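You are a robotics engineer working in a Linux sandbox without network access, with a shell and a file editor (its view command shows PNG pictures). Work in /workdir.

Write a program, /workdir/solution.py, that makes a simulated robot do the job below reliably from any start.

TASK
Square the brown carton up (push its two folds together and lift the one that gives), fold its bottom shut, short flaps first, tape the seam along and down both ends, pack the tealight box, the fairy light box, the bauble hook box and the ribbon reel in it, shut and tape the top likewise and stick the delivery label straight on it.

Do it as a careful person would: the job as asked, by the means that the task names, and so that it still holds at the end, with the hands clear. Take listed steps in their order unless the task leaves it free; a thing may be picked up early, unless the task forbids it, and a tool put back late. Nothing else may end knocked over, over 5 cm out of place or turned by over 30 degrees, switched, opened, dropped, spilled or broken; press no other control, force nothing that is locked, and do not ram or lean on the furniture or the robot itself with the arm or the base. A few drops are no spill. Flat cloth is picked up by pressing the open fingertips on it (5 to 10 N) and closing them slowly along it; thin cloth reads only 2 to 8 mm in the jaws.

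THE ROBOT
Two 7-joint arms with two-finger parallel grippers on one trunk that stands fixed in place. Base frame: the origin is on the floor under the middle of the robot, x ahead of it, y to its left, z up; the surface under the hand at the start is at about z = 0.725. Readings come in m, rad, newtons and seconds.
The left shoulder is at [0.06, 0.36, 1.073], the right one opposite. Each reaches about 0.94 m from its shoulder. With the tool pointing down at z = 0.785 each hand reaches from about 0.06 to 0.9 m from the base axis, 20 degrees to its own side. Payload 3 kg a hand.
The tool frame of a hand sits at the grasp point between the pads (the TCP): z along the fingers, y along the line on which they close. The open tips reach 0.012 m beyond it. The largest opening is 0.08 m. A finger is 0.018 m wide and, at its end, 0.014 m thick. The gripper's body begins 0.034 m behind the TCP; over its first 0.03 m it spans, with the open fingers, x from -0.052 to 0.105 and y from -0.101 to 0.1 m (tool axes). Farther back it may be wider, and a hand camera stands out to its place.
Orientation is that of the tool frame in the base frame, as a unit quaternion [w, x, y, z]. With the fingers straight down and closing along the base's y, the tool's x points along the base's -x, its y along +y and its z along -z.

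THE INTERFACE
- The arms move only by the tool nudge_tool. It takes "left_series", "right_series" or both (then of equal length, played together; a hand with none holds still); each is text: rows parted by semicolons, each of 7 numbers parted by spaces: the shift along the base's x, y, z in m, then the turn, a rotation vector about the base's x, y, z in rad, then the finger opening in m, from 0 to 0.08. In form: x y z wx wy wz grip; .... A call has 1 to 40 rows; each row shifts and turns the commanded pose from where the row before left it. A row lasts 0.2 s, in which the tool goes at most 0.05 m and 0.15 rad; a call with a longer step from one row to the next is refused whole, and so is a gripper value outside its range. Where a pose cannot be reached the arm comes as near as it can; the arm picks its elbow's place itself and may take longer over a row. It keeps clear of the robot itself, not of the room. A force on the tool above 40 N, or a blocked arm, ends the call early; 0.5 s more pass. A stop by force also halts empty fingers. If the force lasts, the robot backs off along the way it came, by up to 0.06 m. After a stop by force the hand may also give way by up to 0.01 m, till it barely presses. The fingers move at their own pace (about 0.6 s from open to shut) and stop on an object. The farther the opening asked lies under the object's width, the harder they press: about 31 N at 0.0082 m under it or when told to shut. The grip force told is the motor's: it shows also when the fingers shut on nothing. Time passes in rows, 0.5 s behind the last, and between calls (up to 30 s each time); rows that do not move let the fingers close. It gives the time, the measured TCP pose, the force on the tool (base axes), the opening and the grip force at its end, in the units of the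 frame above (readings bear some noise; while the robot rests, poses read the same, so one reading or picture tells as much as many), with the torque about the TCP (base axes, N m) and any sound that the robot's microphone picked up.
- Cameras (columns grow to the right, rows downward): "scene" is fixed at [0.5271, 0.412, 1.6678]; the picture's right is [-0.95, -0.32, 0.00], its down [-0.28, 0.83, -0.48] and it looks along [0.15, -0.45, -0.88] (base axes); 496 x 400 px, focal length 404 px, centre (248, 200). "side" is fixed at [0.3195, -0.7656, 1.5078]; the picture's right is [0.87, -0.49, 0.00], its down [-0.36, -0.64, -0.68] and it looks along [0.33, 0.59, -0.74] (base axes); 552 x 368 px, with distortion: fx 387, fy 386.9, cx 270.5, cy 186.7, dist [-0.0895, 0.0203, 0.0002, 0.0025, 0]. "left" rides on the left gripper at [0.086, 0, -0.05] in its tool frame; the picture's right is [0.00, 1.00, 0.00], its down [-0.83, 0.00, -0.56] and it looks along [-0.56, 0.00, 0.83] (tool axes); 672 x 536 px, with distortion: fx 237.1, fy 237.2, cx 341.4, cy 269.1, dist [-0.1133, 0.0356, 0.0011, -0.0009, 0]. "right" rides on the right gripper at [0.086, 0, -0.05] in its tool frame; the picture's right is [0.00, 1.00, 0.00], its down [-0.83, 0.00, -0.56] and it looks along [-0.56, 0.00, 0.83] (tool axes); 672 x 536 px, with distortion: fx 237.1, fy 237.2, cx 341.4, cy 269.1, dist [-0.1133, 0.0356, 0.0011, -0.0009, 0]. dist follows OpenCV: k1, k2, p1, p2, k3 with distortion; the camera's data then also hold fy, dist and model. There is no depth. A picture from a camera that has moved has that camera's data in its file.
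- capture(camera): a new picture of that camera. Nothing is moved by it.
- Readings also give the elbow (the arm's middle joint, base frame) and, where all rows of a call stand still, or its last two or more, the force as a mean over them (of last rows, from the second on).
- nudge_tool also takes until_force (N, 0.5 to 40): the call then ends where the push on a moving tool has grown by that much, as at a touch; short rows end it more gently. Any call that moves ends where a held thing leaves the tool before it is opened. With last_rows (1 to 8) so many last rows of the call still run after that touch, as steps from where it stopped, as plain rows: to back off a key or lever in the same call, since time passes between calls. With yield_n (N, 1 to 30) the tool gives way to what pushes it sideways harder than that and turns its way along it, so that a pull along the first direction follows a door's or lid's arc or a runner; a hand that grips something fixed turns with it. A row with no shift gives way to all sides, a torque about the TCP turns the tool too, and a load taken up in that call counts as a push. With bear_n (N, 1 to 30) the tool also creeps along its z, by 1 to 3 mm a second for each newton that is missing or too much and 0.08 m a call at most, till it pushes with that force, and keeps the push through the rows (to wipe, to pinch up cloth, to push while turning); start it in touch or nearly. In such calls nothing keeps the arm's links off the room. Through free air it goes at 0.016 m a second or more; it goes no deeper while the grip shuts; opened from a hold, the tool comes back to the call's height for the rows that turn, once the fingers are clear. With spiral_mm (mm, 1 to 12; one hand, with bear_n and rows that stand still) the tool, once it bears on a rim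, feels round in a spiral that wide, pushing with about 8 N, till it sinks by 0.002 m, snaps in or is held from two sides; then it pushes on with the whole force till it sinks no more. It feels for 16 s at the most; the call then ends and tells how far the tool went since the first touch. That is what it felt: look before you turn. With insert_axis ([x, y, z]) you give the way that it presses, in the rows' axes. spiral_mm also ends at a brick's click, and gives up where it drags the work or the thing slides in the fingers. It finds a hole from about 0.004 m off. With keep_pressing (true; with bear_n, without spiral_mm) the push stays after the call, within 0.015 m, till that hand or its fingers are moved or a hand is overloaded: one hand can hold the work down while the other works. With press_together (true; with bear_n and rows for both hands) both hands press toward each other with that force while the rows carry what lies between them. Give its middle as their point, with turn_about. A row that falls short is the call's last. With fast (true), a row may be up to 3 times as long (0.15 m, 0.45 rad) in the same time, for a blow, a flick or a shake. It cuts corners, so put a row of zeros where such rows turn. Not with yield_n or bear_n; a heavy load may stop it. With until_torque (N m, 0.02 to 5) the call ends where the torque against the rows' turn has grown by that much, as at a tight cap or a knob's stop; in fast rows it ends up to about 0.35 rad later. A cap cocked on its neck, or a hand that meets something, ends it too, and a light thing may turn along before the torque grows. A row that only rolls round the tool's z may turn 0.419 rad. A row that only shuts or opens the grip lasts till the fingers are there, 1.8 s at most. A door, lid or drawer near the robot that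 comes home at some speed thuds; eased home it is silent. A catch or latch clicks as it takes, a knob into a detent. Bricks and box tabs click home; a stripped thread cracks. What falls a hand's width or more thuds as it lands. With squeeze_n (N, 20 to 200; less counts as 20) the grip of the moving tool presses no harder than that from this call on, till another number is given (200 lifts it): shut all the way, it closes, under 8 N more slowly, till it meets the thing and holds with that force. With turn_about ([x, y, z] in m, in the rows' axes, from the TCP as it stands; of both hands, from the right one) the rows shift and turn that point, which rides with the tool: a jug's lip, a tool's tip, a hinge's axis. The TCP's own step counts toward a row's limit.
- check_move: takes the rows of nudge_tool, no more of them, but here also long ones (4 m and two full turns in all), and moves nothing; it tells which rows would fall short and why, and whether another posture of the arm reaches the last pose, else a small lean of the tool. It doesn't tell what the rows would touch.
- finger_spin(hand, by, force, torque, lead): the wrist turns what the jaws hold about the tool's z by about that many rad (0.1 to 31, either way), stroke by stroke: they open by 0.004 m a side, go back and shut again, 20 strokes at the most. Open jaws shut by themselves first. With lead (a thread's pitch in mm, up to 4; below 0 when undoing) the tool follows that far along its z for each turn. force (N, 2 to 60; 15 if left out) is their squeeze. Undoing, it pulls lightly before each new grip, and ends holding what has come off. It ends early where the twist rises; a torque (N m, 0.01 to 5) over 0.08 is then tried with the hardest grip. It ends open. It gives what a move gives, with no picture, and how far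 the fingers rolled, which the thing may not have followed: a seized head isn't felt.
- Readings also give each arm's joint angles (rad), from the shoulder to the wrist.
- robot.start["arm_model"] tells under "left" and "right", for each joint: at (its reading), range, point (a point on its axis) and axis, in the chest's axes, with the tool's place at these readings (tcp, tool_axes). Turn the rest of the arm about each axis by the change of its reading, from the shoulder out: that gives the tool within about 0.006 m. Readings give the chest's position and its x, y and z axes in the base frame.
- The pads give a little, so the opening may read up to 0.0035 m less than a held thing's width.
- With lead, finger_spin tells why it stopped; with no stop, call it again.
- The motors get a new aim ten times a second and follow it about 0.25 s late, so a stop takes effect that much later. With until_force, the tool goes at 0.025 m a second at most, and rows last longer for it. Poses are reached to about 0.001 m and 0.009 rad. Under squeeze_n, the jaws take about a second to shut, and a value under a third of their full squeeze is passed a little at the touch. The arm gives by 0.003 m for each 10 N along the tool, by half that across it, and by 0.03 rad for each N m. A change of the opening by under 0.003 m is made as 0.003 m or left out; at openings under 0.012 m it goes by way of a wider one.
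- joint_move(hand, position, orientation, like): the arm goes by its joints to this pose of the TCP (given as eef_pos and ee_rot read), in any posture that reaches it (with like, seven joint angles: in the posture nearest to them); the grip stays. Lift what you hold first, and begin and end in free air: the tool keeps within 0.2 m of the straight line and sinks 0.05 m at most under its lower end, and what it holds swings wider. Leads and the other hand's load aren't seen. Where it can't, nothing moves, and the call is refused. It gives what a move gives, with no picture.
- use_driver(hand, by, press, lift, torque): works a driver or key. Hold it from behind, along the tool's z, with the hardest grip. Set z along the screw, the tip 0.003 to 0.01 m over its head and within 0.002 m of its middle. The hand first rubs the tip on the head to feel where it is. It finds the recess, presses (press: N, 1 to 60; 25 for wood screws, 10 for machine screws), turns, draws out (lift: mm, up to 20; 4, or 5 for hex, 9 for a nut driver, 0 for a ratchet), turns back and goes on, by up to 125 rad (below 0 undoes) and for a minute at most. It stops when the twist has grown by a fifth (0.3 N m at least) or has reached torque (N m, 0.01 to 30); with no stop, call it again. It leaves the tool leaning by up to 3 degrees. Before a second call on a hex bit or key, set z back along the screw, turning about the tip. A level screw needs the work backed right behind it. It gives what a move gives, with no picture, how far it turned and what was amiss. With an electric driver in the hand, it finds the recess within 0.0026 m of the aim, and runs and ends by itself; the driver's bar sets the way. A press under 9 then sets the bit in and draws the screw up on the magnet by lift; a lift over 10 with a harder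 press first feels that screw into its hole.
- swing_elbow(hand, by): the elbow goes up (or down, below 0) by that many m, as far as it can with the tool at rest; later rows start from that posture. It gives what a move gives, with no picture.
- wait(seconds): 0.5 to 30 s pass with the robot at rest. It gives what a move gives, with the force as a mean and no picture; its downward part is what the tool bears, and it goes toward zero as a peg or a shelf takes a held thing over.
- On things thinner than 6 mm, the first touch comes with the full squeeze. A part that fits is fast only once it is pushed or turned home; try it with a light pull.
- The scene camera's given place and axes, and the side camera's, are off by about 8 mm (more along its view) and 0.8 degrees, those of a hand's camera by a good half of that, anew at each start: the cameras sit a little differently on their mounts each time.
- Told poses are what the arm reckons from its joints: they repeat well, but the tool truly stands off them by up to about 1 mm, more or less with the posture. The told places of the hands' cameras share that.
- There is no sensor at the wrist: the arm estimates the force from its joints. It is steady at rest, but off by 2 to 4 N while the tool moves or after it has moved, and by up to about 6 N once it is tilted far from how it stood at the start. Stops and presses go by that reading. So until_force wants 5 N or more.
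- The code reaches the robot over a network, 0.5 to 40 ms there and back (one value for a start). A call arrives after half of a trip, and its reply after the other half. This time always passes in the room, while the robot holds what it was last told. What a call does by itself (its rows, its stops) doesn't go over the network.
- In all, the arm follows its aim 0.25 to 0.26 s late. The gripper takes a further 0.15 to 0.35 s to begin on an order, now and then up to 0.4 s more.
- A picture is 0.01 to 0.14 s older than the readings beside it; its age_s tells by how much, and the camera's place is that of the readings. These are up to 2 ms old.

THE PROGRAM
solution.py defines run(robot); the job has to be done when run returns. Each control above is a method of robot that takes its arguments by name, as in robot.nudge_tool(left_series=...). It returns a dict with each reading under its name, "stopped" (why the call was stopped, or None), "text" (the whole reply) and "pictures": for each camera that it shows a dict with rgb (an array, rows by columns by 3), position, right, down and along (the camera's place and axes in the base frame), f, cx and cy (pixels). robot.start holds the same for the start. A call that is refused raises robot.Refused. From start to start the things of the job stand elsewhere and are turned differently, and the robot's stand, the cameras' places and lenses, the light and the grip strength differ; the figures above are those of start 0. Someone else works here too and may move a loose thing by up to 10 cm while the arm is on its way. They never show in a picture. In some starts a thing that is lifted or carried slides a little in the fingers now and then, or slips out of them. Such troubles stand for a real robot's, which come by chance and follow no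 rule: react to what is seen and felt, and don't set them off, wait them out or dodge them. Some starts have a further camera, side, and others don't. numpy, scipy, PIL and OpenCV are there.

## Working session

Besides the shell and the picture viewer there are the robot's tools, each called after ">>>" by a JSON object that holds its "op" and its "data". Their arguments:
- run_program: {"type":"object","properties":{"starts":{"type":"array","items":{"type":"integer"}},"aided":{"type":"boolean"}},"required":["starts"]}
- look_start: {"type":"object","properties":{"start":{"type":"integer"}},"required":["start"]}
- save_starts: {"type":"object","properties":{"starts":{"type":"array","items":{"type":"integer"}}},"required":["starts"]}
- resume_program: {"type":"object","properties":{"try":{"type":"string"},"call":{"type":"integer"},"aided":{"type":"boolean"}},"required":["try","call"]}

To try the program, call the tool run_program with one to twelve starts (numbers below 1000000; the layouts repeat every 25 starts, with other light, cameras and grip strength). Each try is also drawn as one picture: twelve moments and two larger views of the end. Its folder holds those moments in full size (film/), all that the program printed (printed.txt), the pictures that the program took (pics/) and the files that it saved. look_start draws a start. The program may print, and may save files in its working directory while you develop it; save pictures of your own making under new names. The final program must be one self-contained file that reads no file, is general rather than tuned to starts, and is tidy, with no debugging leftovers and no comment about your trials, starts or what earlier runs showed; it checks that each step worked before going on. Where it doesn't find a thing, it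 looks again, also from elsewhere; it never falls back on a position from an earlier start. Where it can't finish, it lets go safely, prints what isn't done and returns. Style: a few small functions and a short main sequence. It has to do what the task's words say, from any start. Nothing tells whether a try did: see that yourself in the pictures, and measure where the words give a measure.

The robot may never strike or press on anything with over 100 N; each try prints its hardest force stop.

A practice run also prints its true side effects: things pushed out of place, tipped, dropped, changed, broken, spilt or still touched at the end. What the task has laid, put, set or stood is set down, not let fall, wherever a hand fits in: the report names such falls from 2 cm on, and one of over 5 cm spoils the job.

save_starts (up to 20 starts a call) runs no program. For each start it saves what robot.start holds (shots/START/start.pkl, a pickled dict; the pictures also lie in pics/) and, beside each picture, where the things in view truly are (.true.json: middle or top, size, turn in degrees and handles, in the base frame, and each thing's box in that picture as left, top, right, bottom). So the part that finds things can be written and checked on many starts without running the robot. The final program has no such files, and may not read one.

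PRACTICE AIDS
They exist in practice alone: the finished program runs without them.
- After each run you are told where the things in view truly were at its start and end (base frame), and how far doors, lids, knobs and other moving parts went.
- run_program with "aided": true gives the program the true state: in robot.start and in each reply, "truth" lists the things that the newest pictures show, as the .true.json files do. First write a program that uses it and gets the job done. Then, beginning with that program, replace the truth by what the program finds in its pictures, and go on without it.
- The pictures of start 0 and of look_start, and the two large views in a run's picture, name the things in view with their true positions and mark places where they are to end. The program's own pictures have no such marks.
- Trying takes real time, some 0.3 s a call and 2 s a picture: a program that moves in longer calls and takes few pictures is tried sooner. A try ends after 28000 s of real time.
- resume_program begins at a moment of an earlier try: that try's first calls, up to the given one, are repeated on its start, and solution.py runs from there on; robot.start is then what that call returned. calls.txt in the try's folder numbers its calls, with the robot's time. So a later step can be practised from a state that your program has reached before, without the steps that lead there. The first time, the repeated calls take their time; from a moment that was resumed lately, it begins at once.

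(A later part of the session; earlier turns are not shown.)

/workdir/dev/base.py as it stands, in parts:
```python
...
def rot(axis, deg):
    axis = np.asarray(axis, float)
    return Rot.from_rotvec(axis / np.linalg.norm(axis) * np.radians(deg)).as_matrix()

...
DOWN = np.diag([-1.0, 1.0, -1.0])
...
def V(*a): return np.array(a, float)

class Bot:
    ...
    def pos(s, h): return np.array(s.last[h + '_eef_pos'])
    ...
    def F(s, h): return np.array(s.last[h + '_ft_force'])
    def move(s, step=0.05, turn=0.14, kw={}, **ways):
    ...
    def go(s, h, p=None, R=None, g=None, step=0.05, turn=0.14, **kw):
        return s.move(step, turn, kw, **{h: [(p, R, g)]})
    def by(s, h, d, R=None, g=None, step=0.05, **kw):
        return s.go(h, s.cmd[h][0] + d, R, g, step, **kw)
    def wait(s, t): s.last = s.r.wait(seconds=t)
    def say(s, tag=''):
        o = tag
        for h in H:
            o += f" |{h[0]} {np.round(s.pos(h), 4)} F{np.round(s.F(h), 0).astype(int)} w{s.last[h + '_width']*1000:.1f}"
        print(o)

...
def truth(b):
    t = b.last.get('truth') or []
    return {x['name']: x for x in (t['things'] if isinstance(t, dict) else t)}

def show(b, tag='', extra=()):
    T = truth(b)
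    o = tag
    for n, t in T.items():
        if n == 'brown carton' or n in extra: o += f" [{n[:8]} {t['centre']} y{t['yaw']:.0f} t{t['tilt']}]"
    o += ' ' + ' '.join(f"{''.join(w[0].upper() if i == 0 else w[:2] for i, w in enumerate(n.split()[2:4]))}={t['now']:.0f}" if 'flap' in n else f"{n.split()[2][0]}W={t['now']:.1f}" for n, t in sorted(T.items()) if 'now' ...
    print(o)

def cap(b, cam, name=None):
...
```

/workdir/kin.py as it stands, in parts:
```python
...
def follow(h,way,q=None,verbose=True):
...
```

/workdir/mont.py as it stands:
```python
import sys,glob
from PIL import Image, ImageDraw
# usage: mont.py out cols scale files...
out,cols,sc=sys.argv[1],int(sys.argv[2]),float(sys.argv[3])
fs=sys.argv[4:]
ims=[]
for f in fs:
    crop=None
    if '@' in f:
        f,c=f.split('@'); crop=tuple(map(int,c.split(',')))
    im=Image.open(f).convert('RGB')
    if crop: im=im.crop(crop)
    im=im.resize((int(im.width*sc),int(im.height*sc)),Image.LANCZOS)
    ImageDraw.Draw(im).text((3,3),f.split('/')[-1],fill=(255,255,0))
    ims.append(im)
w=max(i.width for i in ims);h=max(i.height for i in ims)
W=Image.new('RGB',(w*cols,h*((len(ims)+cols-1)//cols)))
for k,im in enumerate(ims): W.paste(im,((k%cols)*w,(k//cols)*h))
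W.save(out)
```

>>> {"op": "resume_program", "data": {"try": "009_start18", "call": 4, "aided": true}}

```text
start 18: the program ran to its end; ended at 88 s after 43 calls; force stops 0; side effects: order lights is still touched; picture: runs/013_start18/film.png
truly, at the start (base frame, m): brown carton middle [0.701, -0.12, 0.727], turned -90.0 degrees; tealight box middle [0.569, 0.19, 0.743], turned 88.0 degrees; brown carton inside top [0.656, -0.12, 0.803], turned -90.0 degrees; fairy light box middle [0.695, 0.219, 0.745], turned -19.0 degrees; bauble hook box middle [0.781, 0.293, 0.737], turned -85.0 degrees; ribbon reel middle [0.818, 0.058, 0.74], turned 21.0 degrees; delivery label middle [0.801, -0.645, 0.8], turned -90.0 degrees; brown carton back bottom flap middle [0.612, -0.27, 0.736], turned to 0.0 degrees (shut 90.0, open 0.0); brown carton front bottom flap middle [0.612, -0.12, 0.727], turned to 0.0 degrees (shut 90.0, open 0.0); brown carton left bottom flap middle [0.616, -0.085, 0.733], turned to 0.0 degrees (shut 90.0, open 0.0); brown carton back wall middle [0.701, -0.27, 0.736], turned to 178.0 degrees (shut 90.0, open 0.0); brown carton left wall middle [0.701, -0.085, 0.733], turned to 2.0 degrees (shut 90.0, open 0.0); brown carton back top flap middle [0.79, -0.27, 0.736], turned to 0.0 degrees (shut 90.0, open 0.0); brown carton front top flap middle [0.79, -0.12, 0.727], turned to 0.0 degrees (shut 90.0, open 0.0); brown carton left top flap middle [0.786, -0.085, 0.733], turned to 0.0 degrees (shut 90.0, open 0.0)
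truly, at the end (base frame, m): brown carton middle [0.654, -0.039, 0.727], turned -90.0 degrees; tealight box middle [0.569, 0.19, 0.743], turned 88.0 degrees; brown carton inside top [0.61, -0.039, 0.803], turned -90.0 degrees; fairy light box middle [0.697, 0.254, 0.745], turned -18.0 degrees; bauble hook box middle [0.781, 0.293, 0.737], turned -85.0 degrees; ribbon reel middle [0.818, 0.058, 0.74], turned 21.0 degrees; delivery label middle [0.801, -0.645, 0.8], turned -90.0 degrees; brown carton back wall middle [0.655, -0.171, 0.802], turned to 151.6 degrees (shut 90.0, open 0.0); brown carton left wall middle [0.654, 0.006, 0.766], turned to 28.4 degrees (shut 90.0, open 0.0); brown carton right wall middle [0.655, -0.216, 0.763], turned to 28.4 degrees (shut 90.0, open 0.0); brown carton back top flap middle [0.743, -0.171, 0.802], turned to 0.0 degrees (shut 90.0, open 0.0); brown carton left top flap middle [0.739, 0.006, 0.766], turned to 0.0 degrees (shut 90.0, open 0.0); brown carton back bottom flap middle [0.566, -0.171, 0.802], turned to 0.0 degrees (shut 90.0, open 0.0); brown carton left bottom flap middle [0.569, 0.006, 0.766], turned to 0.0 degrees (shut 90.0, open 0.0); brown carton right top flap middle [0.74, -0.216, 0.763], turned to -0.0 degrees (shut 90.0, open 0.0); brown carton right bottom flap middle [0.57, -0.216, 0.763], turned to -0.0 degrees (shut 90.0, open 0.0)
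truly, parts that move: brown carton back bottom flap turns from 90 (shut) to 0 (open) degrees: 0 at the start, 0 to 0 on the way, 0 at the end; brown carton front bottom flap turns from 90 (shut) to 0 (open) degrees: 0 at the start, 0 to 0.2 on the way, 0.2 at the end; brown carton left bottom flap turns from 90 (shut) to 0 (open) degrees: 0 at the start, 0 to 0 on the way, 0 at the end; brown carton back wall turns from 90 (shut) to 0 (open) degrees: 178 at the start, 69.4 to 178 on the way, 151.6 at the end; brown carton left wall turns from 90 (shut) to 0 (open) degrees: 2 at the start, 2 to 110.6 on the way, 28.4 at the end; brown carton back top flap turns from 90 (shut) to 0 (open) degrees: 0 at the start, 0 to 0 on the way, 0 at the end; brown carton front top flap turns from 90 (shut) to 0 (open) degrees: 0 at the start, 0 to 0.1 on the way, 0.1 at the end; brown carton left top flap turns from 90 (shut) to 0 (open) degrees: 0 at the start, 0 to 0 on the way, 0 at the end
[ 0. 12. -1.] [  1. -10.   0.] (2.0, [0.658, -0.217, 0.736])
[ 0. 11. -2.] [  1. -10.  -1.] (2.0, [0.659, -0.217, 0.742])
[ 0. 20.  1.] [  0. -20.   1.] (5.3, [0.66, -0.217, 0.745])
[1. 8. 1.] [ 1. -7.  0.] (6.4, [0.658, -0.216, 0.748])
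th 15 |l [0.6568 0.0551 0.7395] F[ 0  7 -1] w50.1 |r [ 0.6574 -0.335   0.7689] F[ 0 -4  0] w50.1
 [brown ca [0.658, -0.065, 0.732] y-90 t2] Bbo=0 Bto=0 bW=173.6 Fbo=0 Fto=0 Lbo=0 Lto=0 lW=6.4
th 45 |l [0.6579 0.0598 0.7403] F[-1 12 -3] w50.1 |r [ 0.6599 -0.299   0.8342] F[ -1 -12   8] w50.1
 [brown ca [0.659, -0.063, 0.729] y-90 t1] Bbo=0 Bto=0 bW=139.0 Fbo=0 Fto=0 Lbo=0 Lto=0 lW=41.0 Rbo=-0
th 70 |l [0.6577 0.0612 0.7405] F[ 2  8 -1] w50.1 |r [ 0.6604 -0.2438  0.8752] F[ 0 -9 16] w50.1
 [brown ca [0.658, -0.063, 0.732] y-90 t3] Bbo=0 Bto=0 bW=110.6 Lbo=0 Lto=0 lW=69.4 Rbo=-0 Rto=-0 rW=69.4
th 90 |l [0.6563 0.0584 0.7634] F[ 3  0 -1] w50.1 |r [ 0.6607 -0.1925  0.888 ] F[-1 -4 21] w50.1
 [brown ca [0.658, -0.065, 0.746] y-90 t10] Bbo=0 Bto=0 bW=82.6 Lbo=0 Lto=0 lW=97.4 Rbo=-0 Rto=-0 rW=97.4
top 90 |l [0.6564 0.06   0.764 ] F[ 3 -1  0] w50.1 |r [ 0.6607 -0.1932  0.8878] F[ 0 -3 20] w50.1
 [brown ca [0.658, -0.065, 0.746] y-90 t10] Bbo=0 Bto=0 bW=83.1 Lbo=0 Lto=0 lW=96.9 Rbo=-0 Rto=-0 rW=96.9
80 (86.0, [0.658, -0.101, 0.895])
70 (75.0, [0.658, -0.126, 0.886])
60 (64.2, [0.658, -0.15, 0.871])
50 (53.9, [0.658, -0.17, 0.854])
40 (43.8, [0.658, -0.186, 0.833])
wait (43.7, [0.658, -0.186, 0.833])
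top 105 |l [0.657  0.0691 0.7857] F[ 4 -7 20] w50.1 |r [ 0.6605 -0.1564  0.8836] F[ 0  3 26] w49.9
 [brown ca [0.658, -0.061, 0.746] y-90 t10] Bbo=0 Bto=0 bW=69.4 Lbo=0 Lto=0 lW=110.6 Rbo=-0 Rto=-0 rW=110.6
95 (89.2, [0.658, -0.061, 0.88])
85 (79.8, [0.658, -0.085, 0.878])
75 (62.4, [0.655, -0.108, 0.863])
65 (49.2, [0.655, -0.137, 0.844])
55 (49.2, [0.655, -0.137, 0.844])
45 (49.2, [0.655, -0.137, 0.844])
wait (49.2, [0.655, -0.137, 0.844])
top 120 |l [0.6573 0.0878 0.7893] F[ 1 -9 23] w50.1 |r [ 0.657  -0.1255  0.8524] F[1 0 0] w50.1
 [brown ca [0.654, -0.039, 0.727] y-90 t0] Bbo=0 Bto=0 bW=151.6 Lbo=0 Lto=0 lW=28.4 Rbo=-0 Rto=-0 rW=28.4
110 (28.4, [0.655, -0.171, 0.802])
100 (28.4, [0.655, -0.171, 0.802])
90 (28.4, [0.655, -0.171, 0.802])
80 (28.4, [0.655, -0.171, 0.802])
70 (28.4, [0.655, -0.171, 0.802])
60 (28.4, [0.655, -0.171, 0.802])
50 (28.4, [0.655, -0.171, 0.802])
40 (28.4, [0.655, -0.171, 0.802])
wait (28.4, [0.655, -0.171, 0.802])
```

```bash
cd /workdir; cat > dev/e1.py <<'E'
def run(robot):
    b = Bot(robot)
    cap(b, 'right')
    zt = 0.725
    def W(): 
        T = truth(b)
        for n in ('back', 'left', 'right'):
            t = T.get(f'brown carton {n} wall')
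            if t: return (round(180 - t['now'], 1) if n == 'back' else t['now']), t['centre'], n
    c = W()[1]; x = c[0]; y0 = c[1] + 0.26
    def L(th, sq=0.002):
        tilt = np.clip(th - 22, 15, 46); a = np.radians(tilt)
        R = rot(X, -tilt) @ rot(Z, 90) @ DOWN
        h = 0.018 * np.sin(a) + 0.0005
        return (V(x, y0 - sq, zt + h) - R @ [0.009, 0, 0.012], R, 0.05)
    def Rr(th, sq=0.0, dn=0.0, y0=y0):
        R = rot(X, 15) @ rot(Z, -90) @ DOWN
        t = np.radians(th)
        fold = V(x, y0 - 0.22 - 0.15 * np.cos(t) - 0.001 * np.sin(t) + sq, zt + 0.0035 + 0.15 * np.sin(t) - 0.0025 * np.cos(t) - dn)
        return (fold - R @ [0.009, 0, 0.012], R, 0.05)
    up = lambda w, d: (w[0] + d, w[1], w[2])
    b.move(left=[up(L(2, -0.01), 0.06 * Z), L(2, -0.01)], right=[up(Rr(2, -0.01), 0.06 * Z), Rr(2, -0.01)])
    for th, sq in ((2, 0.006), (6, 0.006), (6, 0.012), (10, 0.009), (15, 0.005)):
        b.move(0.003, left=[L(th, sq)], right=[Rr(th, sq)]); print(b.F('left').round(), b.F('right').round(), W())
    for ths in ([20, 25, 30, 35, 40, 45], [50, 55, 60, 65, 70]):
        b.move(0.008, left=[L(t, 0.003) for t in ths], right=[Rr(t, 0.003, 0.002) for t in ths])
        cap(b, 'side', f's{ths[-1]}'); b.say(f'th {ths[-1]}'); show(b)
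    b.move(0.008, right=[Rr(72, 0.002, 0.005)]); b.say('press'); show(b)
    b.by('left', V(0, 0.01, 0.0), step=0.004); b.say('left off'); show(b)
    b.move(left=[(b.pos('left') + [0, 0.02, 0.1],), ((0.55, 0.3, 1.0), DOWN)])
    for ths in ([75, 80, 85, 90], [95, 100, 105, 110], [115, 120, 125, 130], [135, 140]):
        b.move(0.008, right=[Rr(t, 0.0, 0.004) for t in ths]); b.say(f'th {ths[-1]}'); show(b)
    cap(b, 'side', 'top')
    for t in range(130, 35, -10):
        b.move(0.008, right=[Rr(t + 5, -0.002, -0.002), Rr(t, -0.002, -0.002)]); w = W(); print(t, w, b.F('right').round())
        if w[0] > t + 12: break
    b.wait(10); print('wait', W())
    cap(b, 'side', 's')
E
cat dev/base.py dev/e1.py > solution.py
```

```text
(no output)
```

>>> {"op": "resume_program", "data": {"try": "009_start18", "call": 4, "aided": true}}

```text
start 18: the program ran to its end; ended at 60 s after 31 calls; force stops 0; side effects: none; picture: runs/014_start18/film.png
truly, at the start (base frame, m): brown carton middle [0.701, -0.12, 0.727], turned -90.0 degrees; tealight box middle [0.569, 0.19, 0.743], turned 88.0 degrees; brown carton inside top [0.656, -0.12, 0.803], turned -90.0 degrees; fairy light box middle [0.695, 0.219, 0.745], turned -19.0 degrees; bauble hook box middle [0.781, 0.293, 0.737], turned -85.0 degrees; ribbon reel middle [0.818, 0.058, 0.74], turned 21.0 degrees; delivery label middle [0.801, -0.645, 0.8], turned -90.0 degrees; brown carton back bottom flap middle [0.612, -0.27, 0.736], turned to 0.0 degrees (shut 90.0, open 0.0); brown carton front bottom flap middle [0.612, -0.12, 0.727], turned to 0.0 degrees (shut 90.0, open 0.0); brown carton left bottom flap middle [0.616, -0.085, 0.733], turned to 0.0 degrees (shut 90.0, open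 0.0); brown carton back wall middle [0.701, -0.27, 0.736], turned to 178.0 degrees (shut 90.0, open 0.0); brown carton left wall middle [0.701, -0.085, 0.733], turned to 2.0 degrees (shut 90.0, open 0.0); brown carton back top flap middle [0.79, -0.27, 0.736], turned to 0.0 degrees (shut 90.0, open 0.0); brown carton front top flap middle [0.79, -0.12, 0.727], turned to 0.0 degrees (shut 90.0, open 0.0); brown carton left top flap middle [0.786, -0.085, 0.733], turned to 0.0 degrees (shut 90.0, open 0.0)
truly, at the end (base frame, m): brown carton middle [0.624, 0.05, 0.747], turned -83.0 degrees; tealight box middle [0.569, 0.19, 0.743], turned 88.0 degrees; brown carton inside top [0.581, 0.03, 0.822], turned -83.0 degrees; fairy light box middle [0.695, 0.219, 0.745], turned -19.0 degrees; bauble hook box middle [0.781, 0.293, 0.737], turned -85.0 degrees; ribbon reel middle [0.818, 0.058, 0.74], turned 21.0 degrees; delivery label middle [0.801, -0.645, 0.8], turned -90.0 degrees; brown carton right wall middle [0.645, -0.131, 0.743], turned to 22.8 degrees (shut 90.0, open 0.0); brown carton right bottom flap middle [0.561, -0.141, 0.743], turned to 1.0 degrees (shut 90.0, open 0.0); red tape gun middle [0.725, -0.483, 0.754], turned 5.0 degrees; brown carton back wall middle [0.641, -0.097, 0.783], turned to 157.2 degrees (shut 90.0, open 0.0); brown carton right top flap middle [0.73, -0.121, 0.743], turned to 1.1 degrees (shut 90.0, open 0.0); brown carton back bottom flap middle [0.553, -0.107, 0.783], turned to -0.2 degrees (shut 90.0, open 0.0); brown carton back top flap middle [0.729, -0.086, 0.783], turned to -0.2 degrees (shut 90.0, open 0.0); brown carton left bottom flap middle [0.535, 0.074, 0.787], turned to 0.1 degrees (shut 90.0, open 0.0); brown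 carton left wall middle [0.62, 0.084, 0.787], turned to 22.8 degrees (shut 90.0, open 0.0)
truly, parts that move: brown carton back bottom flap turns from 90 (shut) to 0 (open) degrees: 0 at the start, -0.2 to 0 on the way, -0.2 at the end; brown carton front bottom flap turns from 90 (shut) to 0 (open) degrees: 0 at the start, 0 to 0.3 on the way, 0.3 at the end; brown carton left bottom flap turns from 90 (shut) to 0 (open) degrees: 0 at the start, 0 to 0.1 on the way, 0.1 at the end; brown carton back wall turns from 90 (shut) to 0 (open) degrees: 178 at the start, 105.2 to 178 on the way, 157.2 at the end; brown carton left wall turns from 90 (shut) to 0 (open) degrees: 2 at the start, 2 to 74.8 on the way, 22.8 at the end; brown carton back top flap turns from 90 (shut) to 0 (open) degrees: 0 at the start, -0.2 to 0 on the way, -0.2 at the end; brown carton front top flap turns from 90 (shut) to 0 (open) degrees: 0 at the start, 0 to 0.1 on the way, 0.1 at the end; brown carton left top flap turns from 90 (shut) to 0 (open) degrees: 0 at the start, 0 to 0 on the way, 0 at the end
0.216, 0.736], 'back')
[ 0. 12. -0.] [  0. -12.  -0.] (5.2, [0.659, -0.216, 0.744], 'back')
[ 2. 22. -1.] [  1. -22.   0.] (5.5, [0.659, -0.216, 0.745], 'back')
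[ 2. 17. -0.] [  1. -16.   0.] (9.5, [0.659, -0.214, 0.755], 'back')
[-0. 11. -1.] [ -0. -10.   0.] (14.5, [0.658, -0.212, 0.768], 'back')
th 45 |l [0.6575 0.056  0.7402] F[ 0  6 -4] w50.1 |r [ 0.6588 -0.2946  0.8433] F[ 0 -7  4] w50.1
 [brown ca [0.658, -0.067, 0.729] y-90 t1] Bbo=0 Bto=0 bW=134.4 Fbo=0 Fto=0 Lbo=0 Lto=0 lW=45.6 Rbo=-0
th 70 |l [0.6574 0.0563 0.7412] F[ 2  4 -2] w50.1 |r [ 0.6582 -0.2389  0.8796] F[ 0 -4  6] w50.1
 [brown ca [0.658, -0.068, 0.732] y-90 t3] Bbo=0 Bto=0 bW=106.5 Lbo=0 Lto=0 lW=73.5 Rbo=-0 Rto=-0 rW=73.5
press |l [0.6575 0.0563 0.7413] F[ 2  4 -2] w50.1 |r [ 0.6592 -0.2359  0.8804] F[ 0 -5 10] w50.1
 [brown ca [0.658, -0.068, 0.732] y-90 t3] Bbo=0 Bto=0 bW=105.2 Lbo=0 Lto=0 lW=74.8 Rbo=-0 Rto=-0 rW=74.8
left off |l [0.6568 0.0646 0.7407] F[ 2  1 -1] w50.1 |r [ 0.6584 -0.2347  0.8782] F[ 0 -3  5] w50.1
 [brown ca [0.657, -0.06, 0.732] y-90 t3] Bbo=0 Bto=0 bW=108.2 Lbo=0 Lto=0 lW=71.8 Rbo=-0 Rto=-0 rW=71.8
th 90 |l [0.5496 0.3    1.0011] F[ 0  0 -1] w50.1 |r [ 0.6575 -0.1888  0.8844] F[1 0 1] w50.1
 [brown ca [0.624, 0.05, 0.747] y-83 t11] Bbo=-0 Bto=-0 bW=157.2 Fbo=0 Fto=0 lW=22.8 Rbo=1 Rto=1 rW=22.8
th 110 |l [0.5496 0.3    1.0011] F[ 1  1 -1] w50.1 |r [ 0.6573 -0.1372  0.8758] F[ 0 -1 -1] w50.1
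 [brown ca [0.624, 0.05, 0.747] y-83 t11] Bbo=-0 Bto=-0 bW=157.2 Fbo=0 Fto=0 lW=22.8 Rbo=1 Rto=1 rW=22.8
th 130 |l [0.5496 0.3    1.0011] F[1 1 0] w50.1 |r [ 0.6579 -0.0913  0.8511] F[0 0 0] w50.1
 [brown ca [0.624, 0.05, 0.747] y-83 t11] Bbo=-0 Bto=-0 bW=157.2 Fto=0 Lto=0 lW=22.8 Rbo=1 Rto=1 rW=22.8
th 140 |l [0.5496 0.3    1.0011] F[1 1 0] w50.1 |r [ 0.6574 -0.0731  0.8326] F[ 1 -1  0] w50.1
 [brown ca [0.624, 0.05, 0.747] y-83 t11] Bbo=-0 Bto=-0 bW=157.2 Fto=0 Lto=0 lW=22.8 Rbo=1 Rto=1 rW=22.8
130 (22.8, [0.641, -0.097, 0.783], 'back') [ 1.  0. -1.]
120 (22.8, [0.641, -0.097, 0.783], 'back') [ 1.  0. -0.]
110 (22.8, [0.641, -0.097, 0.783], 'back') [0. 0. 0.]
100 (22.8, [0.641, -0.097, 0.783], 'back') [-0.  0.  0.]
90 (22.8, [0.641, -0.097, 0.783], 'back') [-0.  0. -1.]
80 (22.8, [0.641, -0.097, 0.783], 'back') [1. 1. 0.]
70 (22.8, [0.641, -0.097, 0.783], 'back') [1. 0. 1.]
60 (22.8, [0.641, -0.097, 0.783], 'back') [0. 0. 1.]
50 (22.8, [0.641, -0.097, 0.783], 'back') [0. 0. 0.]
40 (22.8, [0.641, -0.097, 0.783], 'back') [0. 0. 1.]
wait (22.8, [0.641, -0.097, 0.783], 'back')
```

```bash
cd /workdir
cat > dev/e1.py <<'E'
def run(robot):
    b = Bot(robot)
    zt = 0.725
    a = np.radians(5); U = V(np.cos(a), np.sin(a), 0); Vv = V(-np.sin(a), np.cos(a), 0); c = V(0.725, -0.383, 0.754)
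    G = np.c_[U, Vv, Z]
    grasp = c - 0.075 * U - 0.017 * Vv
    Rg = rot(Z, 5) @ DOWN
    b.move(right=[(grasp + 0.1 * Z, Rg, 0.06), (grasp + 0.003 * Z,)])
    cap(b, 'right', 'g0')
    b.go('right', g=0.0); b.say('grip'); print(b.last['right_finger_force'])
    b.by('right', 0.1 * Z); b.wait(1); b.say('lift'); print(b.last['right_moment']); cap(b, 'right', 'g1'); show(b, '', ['red tape gun'])
    print(truth(b).get('red tape gun'))
E
cat dev/base.py dev/e1.py > solution.py
```

```text
(no output)
```

>>> {"op": "run_program", "data": {"starts": [3], "aided": true}}

```text
start 3: the program ran to its end; ended at 6 s after 6 calls; force stops 0; side effects: order gun is still touched; picture: runs/015_start3/film.png
truly, at the start (base frame, m): brown carton middle [0.701, -0.02, 0.727], turned -90.0 degrees; tealight box middle [0.547, 0.248, 0.743], turned 84.0 degrees; brown carton inside top [0.656, -0.02, 0.803], turned -90.0 degrees; fairy light box middle [0.773, 0.154, 0.745], turned -94.0 degrees; bauble hook box middle [0.855, 0.222, 0.737], turned -100.0 degrees; ribbon reel middle [0.708, 0.301, 0.74], turned -17.0 degrees; delivery label middle [0.801, -0.545, 0.8], turned -90.0 degrees; brown carton back bottom flap middle [0.612, -0.17, 0.736], turned to 0.0 degrees (shut 90.0, open 0.0); brown carton back wall middle [0.701, -0.17, 0.736], turned to 178.0 degrees (shut 90.0, open 0.0); red tape gun middle [0.725, -0.383, 0.754], turned 5.0 degrees; brown carton back top flap middle [0.79, -0.17, 0.736], turned to 0.0 degrees (shut 90.0, open 0.0); brown carton front bottom flap middle [0.612, -0.02, 0.727], turned to 0.0 degrees (shut 90.0, open 0.0); brown carton left bottom flap middle [0.616, 0.015, 0.733], turned to 0.0 degrees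 (shut 90.0, open 0.0); brown carton left wall middle [0.701, 0.015, 0.733], turned to 2.0 degrees (shut 90.0, open 0.0); brown carton front top flap middle [0.79, -0.02, 0.727], turned to 0.0 degrees (shut 90.0, open 0.0); brown carton left top flap middle [0.786, 0.015, 0.733], turned to 0.0 degrees (shut 90.0, open 0.0)
truly, at the end (base frame, m): brown carton middle [0.701, -0.02, 0.727], turned -90.0 degrees; tealight box middle [0.547, 0.248, 0.743], turned 84.0 degrees; brown carton inside top [0.656, -0.02, 0.803], turned -90.0 degrees; fairy light box middle [0.773, 0.154, 0.745], turned -94.0 degrees; bauble hook box middle [0.855, 0.222, 0.737], turned -100.0 degrees; ribbon reel middle [0.708, 0.301, 0.74], turned -17.0 degrees; delivery label middle [0.801, -0.545, 0.8], turned -90.0 degrees; red tape gun middle [0.724, -0.383, 0.853], turned 5.0 degrees; brown carton right bottom flap middle [0.616, -0.205, 0.729], turned to -0.0 degrees (shut 90.0, open 0.0); brown carton right wall middle [0.701, -0.205, 0.729], turned to 2.0 degrees (shut 90.0, open 0.0); label feeder middle [0.827, -0.545, 0.762], turned -90.0 degrees; brown carton back bottom flap middle [0.612, -0.17, 0.736], turned to 0.0 degrees (shut 90.0, open 0.0); brown carton back wall middle [0.701, -0.17, 0.736], turned to 178.0 degrees (shut 90.0, open 0.0); brown carton right top flap middle [0.786, -0.205, 0.729], turned to -0.0 degrees (shut 90.0, open 0.0); brown carton back top flap middle [0.79, -0.17, 0.736], turned to 0.0 degrees (shut 90.0, open 0.0); brown carton left bottom flap middle [0.616, 0.015, 0.733], turned to 0.0 degrees (shut 90.0, open 0.0)
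truly, parts that move: brown carton back bottom flap turns from 90 (shut) to 0 (open) degrees: 0 at the start, 0 to 0 on the way, 0 at the end; brown carton back wall turns from 90 (shut) to 0 (open) degrees: 178 at the start, 178 to 178 on the way, 178 at the end; brown carton back top flap turns from 90 (shut) to 0 (open) degrees: 0 at the start, 0 to 0 on the way, 0 at the end; brown carton front bottom flap turns from 90 (shut) to 0 (open) degrees: 0 at the start, 0 to 0 on the way, 0 at the end; brown carton left bottom flap turns from 90 (shut) to 0 (open) degrees: 0 at the start, 0 to 0 on the way, 0 at the end; brown carton left wall turns from 90 (shut) to 0 (open) degrees: 2 at the start, 2 to 2 on the way, 2 at the end; brown carton front top flap turns from 90 (shut) to 0 (open) degrees: 0 at the start, 0 to 0 on the way, 0 at the end; brown carton left top flap turns from 90 (shut) to 0 (open) degrees: 0 at the start, 0 to 0 on the way, 0 at the end
grip |l [0.4781 0.2225 1.0533] F[0 0 0] w80.0 |r [ 0.6513 -0.407   0.7566] F[ 0 -2 -2] w21.8
35.4
lift |l [0.4782 0.2225 1.0533] F[ 1  0 -1] w80.0 |r [ 0.6513 -0.4072  0.8561] F[ 1 -3 -4] w21.8
[0.07, 0.35, 0.11]
 [brown ca [0.701, -0.02, 0.727] y-90 t0] [red tape [0.724, -0.383, 0.853] y5 t0] Bbo=0 Bto=0 bW=178.0 Lbo=0 Rbo=-0 Rto=-0 rW=2.0
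{'name': 'red tape gun', 'centre': [0.724, -0.383, 0.853], 'size': [0.307, 0.125, 0.058], 'yaw': 5.0, 'tilt': 0, 'foot_top_z': [0.823, 0.883], 'handles': [[0.633, -0.409, 0.854]]}
```

```bash
cd /workdir; python3 - <<'E'
from kin import *
def gunR(a,T=-X):
    # a: angle of 'down' in the gun frame from +u toward +v ; T travel direction
    a=np.radians(a); u=-Z*np.cos(a)+T*np.sin(a); v=-Z*np.sin(a)-T*np.cos(a)
    return np.c_[-u,v,np.cross(-u,v)]
ro=np.array([-0.1888,-0.0342,0])
w=[([0.68,-0.4,0.95],DOWN)]
for p,a in (([0.74,-0.2,0.85],-20),([0.74,-0.2,0.75],-20),([0.64,-0.2,0.75],-20),([0.64,-0.2,0.75],40)):
    R=gunR(a); w.append((np.array(p)-R@ro,R))
print(gunR(-20))
follow('right',w)
E
cat >> dev/base.py <<'E'

RO = V(-0.1888, -0.0342, 0)
def gunR(a, T=-X):
    a = np.radians(a); u = -Z * np.cos(a) + T * np.sin(a); v = -Z * np.sin(a) - T * np.cos(a)
    return np.c_[-u, v, np.cross(-u, v)]
def gun(p, a, T=-X):
    R = gunR(a, T); return (np.array(p) - R @ RO, R)
def gsay(b, tag=''):
    R = b.R('right'); p = b.pos('right') + R @ RO
    t = truth(b).get('red tape gun')
    extra = [l for l in b.last['text'].split('\n') if 'sound' in l or 'heard' in l or 'microphone' in l]
    rel = (R.T @ (np.array(t['centre']) - b.pos('right'))).round(3) if t else None
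    print(tag, 'roller', p.round(4), 'F', b.F('right').round(1), 'M', b.last['right_moment'], 'w', b.last['right_width'], 'Fl', b.F('left').round(), rel, extra)
E
cat > dev/e1.py <<'E'
def run(robot):
    b = Bot(robot)
    zt = 0.725
    a = np.radians(5); U = V(np.cos(a), np.sin(a), 0); Vv = V(-np.sin(a), np.cos(a), 0); c = V(0.725, -0.383, 0.754)
    grasp = c - 0.05 * U - 0.017 * Vv
    Rg = rot(Z, 5) @ DOWN
    b.move(right=[(grasp + 0.1 * Z, Rg, 0.05), (grasp,)], left=[((0.70, 0.0, 0.85), rot(Z, -90) @ DOWN, 0.08), ((0.70, 0.0, 0.755),)])
    b.go('right', g=0.0)
    b.by('left', -0.02 * Z, until_force=12)
    b.move(right=[(grasp + 0.2 * Z,), gun((0.74, -0.15, 0.85), -20), gun((0.74, -0.15, 0.765), -20)])
    b.wait(1); cap(b, 'left', 'l0'); cap(b, 'right', 'r0'); gsay(b, 'above')
    b.by('right', -0.03 * Z, until_force=8); b.wait(1); gsay(b, 'touch')
    for i in range(5):
        b.by('right', -0.02 * X, step=0.005); gsay(b, 'pull')
    cap(b, 'left', 'l1'); cap(b, 'right', 'r1'); cap(b, 'scene', 'c1'); cap(b, 'side', 's1')
    print([k for k in truth(b)])
E
cat dev/base.py dev/e1.py > solution.py
```

```text
[[-0.34202014  0.93969262 -0.        ]
 [-0.          0.          1.        ]
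 [ 0.93969262  0.34202014  0.        ]]
r [ 0.68 -0.4   0.95] err 0.0000 end 0.0000 [-0.02  0.35 -0.04  1.92  0.02  0.87 -0.08] elb [ 0.25 -0.37  1.34] wr [ 0.59 -0.39  1.16]
r [ 0.708 -0.2    1.039] err 0.0000 end 0.0000 [-0.3   0.6   0.27  1.72  1.41  1.52  0.5 ] elb [ 0.3  -0.41  1.29] wr [ 0.64 -0.41  1.1 ]
r [ 0.708 -0.2    0.939] err 0.0000 end 0.0000 [-0.28  0.79  0.25  1.67  1.38  1.5   0.37] elb [ 0.33 -0.42  1.24] wr [ 0.65 -0.41  1.01]
r [ 0.608 -0.2    0.939] err 0.0000 end 0.0000 [-0.33  0.56  0.26  2.05  1.41  1.51  0.2 ] elb [ 0.29 -0.42  1.3 ] wr [ 0.56 -0.41  1.01]
r [ 0.788 -0.2    0.873] err 0.0000 end 0.0000 [-0.19  1.16  0.2   1.15  1.36  1.53  1.55] elb [ 0.38 -0.41  1.12] wr [ 0.72 -0.41  0.93]
```

>>> {"op": "run_program", "data": {"starts": [3], "aided": true}}

```text
start 3: the program ran to its end; ended at 24 s after 18 calls; force stops 0; side effects: order carton left is still touched; order carton left bottom is still touched; order gun is still touched; picture: runs/016_start3/film.png
truly, at the start (base frame, m): brown carton middle [0.701, -0.02, 0.727], turned -90.0 degrees; tealight box middle [0.547, 0.248, 0.743], turned 84.0 degrees; brown carton inside top [0.656, -0.02, 0.803], turned -90.0 degrees; fairy light box middle [0.773, 0.154, 0.745], turned -94.0 degrees; bauble hook box middle [0.855, 0.222, 0.737], turned -100.0 degrees; ribbon reel middle [0.708, 0.301, 0.74], turned -17.0 degrees; delivery label middle [0.801, -0.545, 0.8], turned -90.0 degrees; brown carton back bottom flap middle [0.612, -0.17, 0.736], turned to 0.0 degrees (shut 90.0, open 0.0); brown carton back wall middle [0.701, -0.17, 0.736], turned to 178.0 degrees (shut 90.0, open 0.0); red tape gun middle [0.725, -0.383, 0.754], turned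 5.0 degrees; brown carton back top flap middle [0.79, -0.17, 0.736], turned to 0.0 degrees (shut 90.0, open 0.0); brown carton front bottom flap middle [0.612, -0.02, 0.727], turned to 0.0 degrees (shut 90.0, open 0.0); brown carton left bottom flap middle [0.616, 0.015, 0.733], turned to 0.0 degrees (shut 90.0, open 0.0); brown carton left wall middle [0.701, 0.015, 0.733], turned to 2.0 degrees (shut 90.0, open 0.0); brown carton front top flap middle [0.79, -0.02, 0.727], turned to 0.0 degrees (shut 90.0, open 0.0); brown carton left top flap middle [0.786, 0.015, 0.733], turned to 0.0 degrees (shut 90.0, open 0.0)
truly, at the end (base frame, m): brown carton middle [0.704, -0.022, 0.727], turned -90.0 degrees; tealight box middle [0.547, 0.248, 0.743], turned 84.0 degrees; fairy light box middle [0.773, 0.154, 0.745], turned -94.0 degrees; bauble hook box middle [0.855, 0.222, 0.737], turned -100.0 degrees; ribbon reel middle [0.708, 0.301, 0.74], turned -17.0 degrees; delivery label middle [0.801, -0.545, 0.8], turned -90.0 degrees; brown carton left wall middle [0.704, 0.013, 0.733], turned to 2.0 degrees (shut 90.0, open 0.0); red tape gun middle [0.641, -0.149, 0.9], turned 1.0 degrees; brown carton left bottom flap middle [0.619, 0.014, 0.733], turned to 0.0 degrees (shut 90.0, open 0.0); brown carton left top flap middle [0.789, 0.013, 0.733], turned to 0.0 degrees (shut 90.0, open 0.0); brown carton front bottom flap middle [0.615, -0.021, 0.727], turned to 0.0 degrees (shut 90.0, open 0.0); brown carton front top flap middle [0.793, -0.023, 0.727], turned to 0.1 degrees (shut 90.0, open 0.0); brown carton back wall middle [0.703, -0.172, 0.736], turned to 178.0 degrees (shut 90.0, open 0.0); brown carton back bottom flap middle [0.614, -0.171, 0.736], turned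 to 0.0 degrees (shut 90.0, open 0.0); brown carton back top flap middle [0.792, -0.172, 0.736], turned to 0.0 degrees (shut 90.0, open 0.0); carton leaflet middle [1.055, -0.055, 0.858], turned -90.0 degrees
truly, parts that move: brown carton back bottom flap turns from 90 (shut) to 0 (open) degrees: 0 at the start, 0 to 0 on the way, 0 at the end; brown carton back wall turns from 90 (shut) to 0 (open) degrees: 178 at the start, 178 to 178 on the way, 178 at the end; brown carton back top flap turns from 90 (shut) to 0 (open) degrees: 0 at the start, 0 to 0 on the way, 0 at the end; brown carton front bottom flap turns from 90 (shut) to 0 (open) degrees: 0 at the start, 0 to 0 on the way, 0 at the end; brown carton left bottom flap turns from 90 (shut) to 0 (open) degrees: 0 at the start, 0 to 0 on the way, 0 at the end; brown carton left wall turns from 90 (shut) to 0 (open) degrees: 2 at the start, 2 to 2 on the way, 2 at the end; brown carton front top flap turns from 90 (shut) to 0 (open) degrees: 0 at the start, 0 to 0.1 on the way, 0.1 at the end; brown carton left top flap turns from 90 (shut) to 0 (open) degrees: 0 at the start, 0 to 0 on the way, 0 at the end
   stopped: stopped in row 1 (left hand): the force on the tool changed by as much as was asked; the commanded pose now li
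above roller [ 0.7385 -0.1477  0.7646] F [ 2.6 -2.4 -3.5] M [-0.06, 0.29, -0.11] w 0.0218 Fl [-1. -0.  2.] [-0.05   0.017  0.   ] []
   stopped: stopped in row 1 (right hand): the force on the tool changed by as much as was asked; the commanded pose now l
touch roller [ 0.7397 -0.1478  0.7514] F [ 4.2 -1.9 -1.8] M [-0.02, 0.15, 0.13] w 0.0218 Fl [0. 1. 1.] [-0.05   0.018  0.   ] []
pull roller [ 0.7192 -0.1474  0.7515] F [ 3.5 -4.  -3. ] M [-0.07, 0.25, -0.05] w 0.0218 Fl [1. 1. 1.] [-0.049  0.017  0.   ] []
pull roller [ 0.7005 -0.1476  0.7516] F [ 4.1 -2.1 -2.2] M [0.21, 0.17, 0.09] w 0.0218 Fl [1. 1. 1.] [-0.05   0.017  0.   ] []
pull roller [ 0.6804 -0.1478  0.7516] F [ 6.  -3.5 -2. ] M [0.06, 0.16, 0.22] w 0.0218 Fl [1. 1. 1.] [-0.05   0.017 -0.   ] []
pull roller [ 0.6599 -0.1479  0.7516] F [ 5.5 -2.8 -1.7] M [0.04, 0.19, 0.14] w 0.0218 Fl [0. 1. 1.] [-0.05   0.018  0.001] []
pull roller [ 0.6402 -0.1479  0.7515] F [ 5.7 -2.3 -2.7] M [0.18, 0.24, 0.14] w 0.0218 Fl [0. 1. 2.] [-0.05   0.017 -0.   ] []
['brown carton', 'tealight box', 'fairy light box', 'bauble hook box', 'ribbon reel', 'delivery label', 'brown carton left wall', 'red tape gun', 'brown carton left bottom flap', 'brown carton left top flap', 'brown carton front bottom flap', 'brown carton front top flap', 'brown carton back wall', 'brown carton back bottom flap', 'brown carton back top flap', 'carton leaflet']
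```

```bash
cd /workdir; r=runs/016_start3; python3 mont.py v/a.png 2 1.1 $r/l1.png@0,0,672,470 $r/r1.png@0,0,672,470 $r/c1.png $r/s1.png; cat $r/calls.txt | tr '\n' ';'
```

```text
1 3.7 s nudge_tool;2 5.3 s nudge_tool;3 6.8 s nudge_tool;4 11.5 s nudge_tool;5 13.0 s wait;6 13.0 s capture;7 13.1 s capture;8 14.6 s nudge_tool;9 16.2 s wait;10 17.7 s nudge_tool;11 19.2 s nudge_tool;12 20.8 s nudge_tool;13 22.3 s nudge_tool;14 23.8 s nudge_tool;15 23.8 s capture;16 23.9 s capture;17 23.9 s capture;18 24.0 s capture;
```

View /workdir/v/a.png

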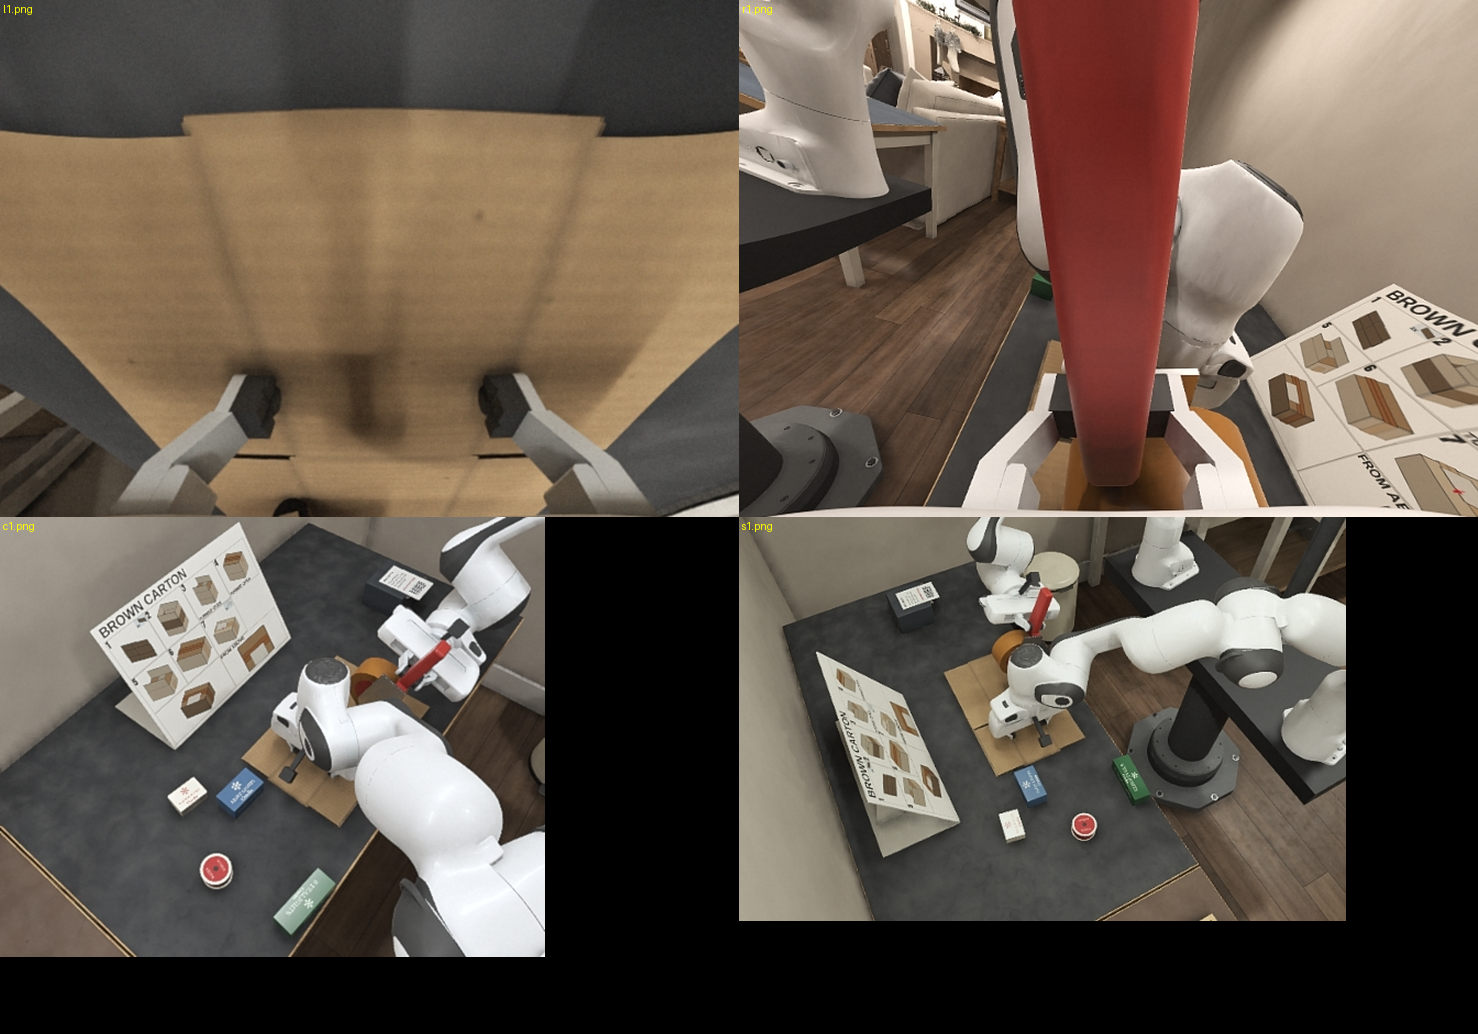

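```bash
cd /workdir; cat > dev/e1.py <<'E'
def run(robot):
    b = Bot(robot)
    zt = 0.725
    a = np.radians(5); U = V(np.cos(a), np.sin(a), 0); Vv = V(-np.sin(a), np.cos(a), 0); c = V(0.725, -0.383, 0.754)
    grasp = c - 0.05 * U - 0.017 * Vv
    Rg = rot(Z, 5) @ DOWN
    RL = rot(X, -45) @ rot(Z, 90) @ DOWN
    b.move(right=[(grasp + 0.1 * Z, Rg, 0.05), (grasp,)], left=[((0.70, -0.01, 0.85), RL, 0.08), ((0.70, -0.01, 0.76),)])
    b.go('right', g=0.0)
    b.by('left', -0.02 * Z, until_force=8)
    b.by('left', -0.007 * Z)
    b.move(right=[(grasp + 0.2 * Z,), gun((0.75, -0.15, 0.85), -20), gun((0.75, -0.15, 0.76), -20)])
    b.wait(1); gsay(b, 'above')
    for z in (0.752, 0.749, 0.747, 0.745):
        b.go('right', *gun((0.75, -0.15, z), -20), step=0.004); b.wait(0.5); gsay(b, f'z {z}')
    cap(b, 'left', 'l0')
    for i in range(5):
        b.by('right', -0.02 * X, step=0.005); gsay(b, 'pull')
        if i in (1, 4): cap(b, 'left', f'l{i}')
    cap(b, 'side', 's1')
    print([k for k in truth(b) if 'brown' not in k])
E
cat dev/base.py dev/e1.py > solution.py
```

```text
(no output)
```

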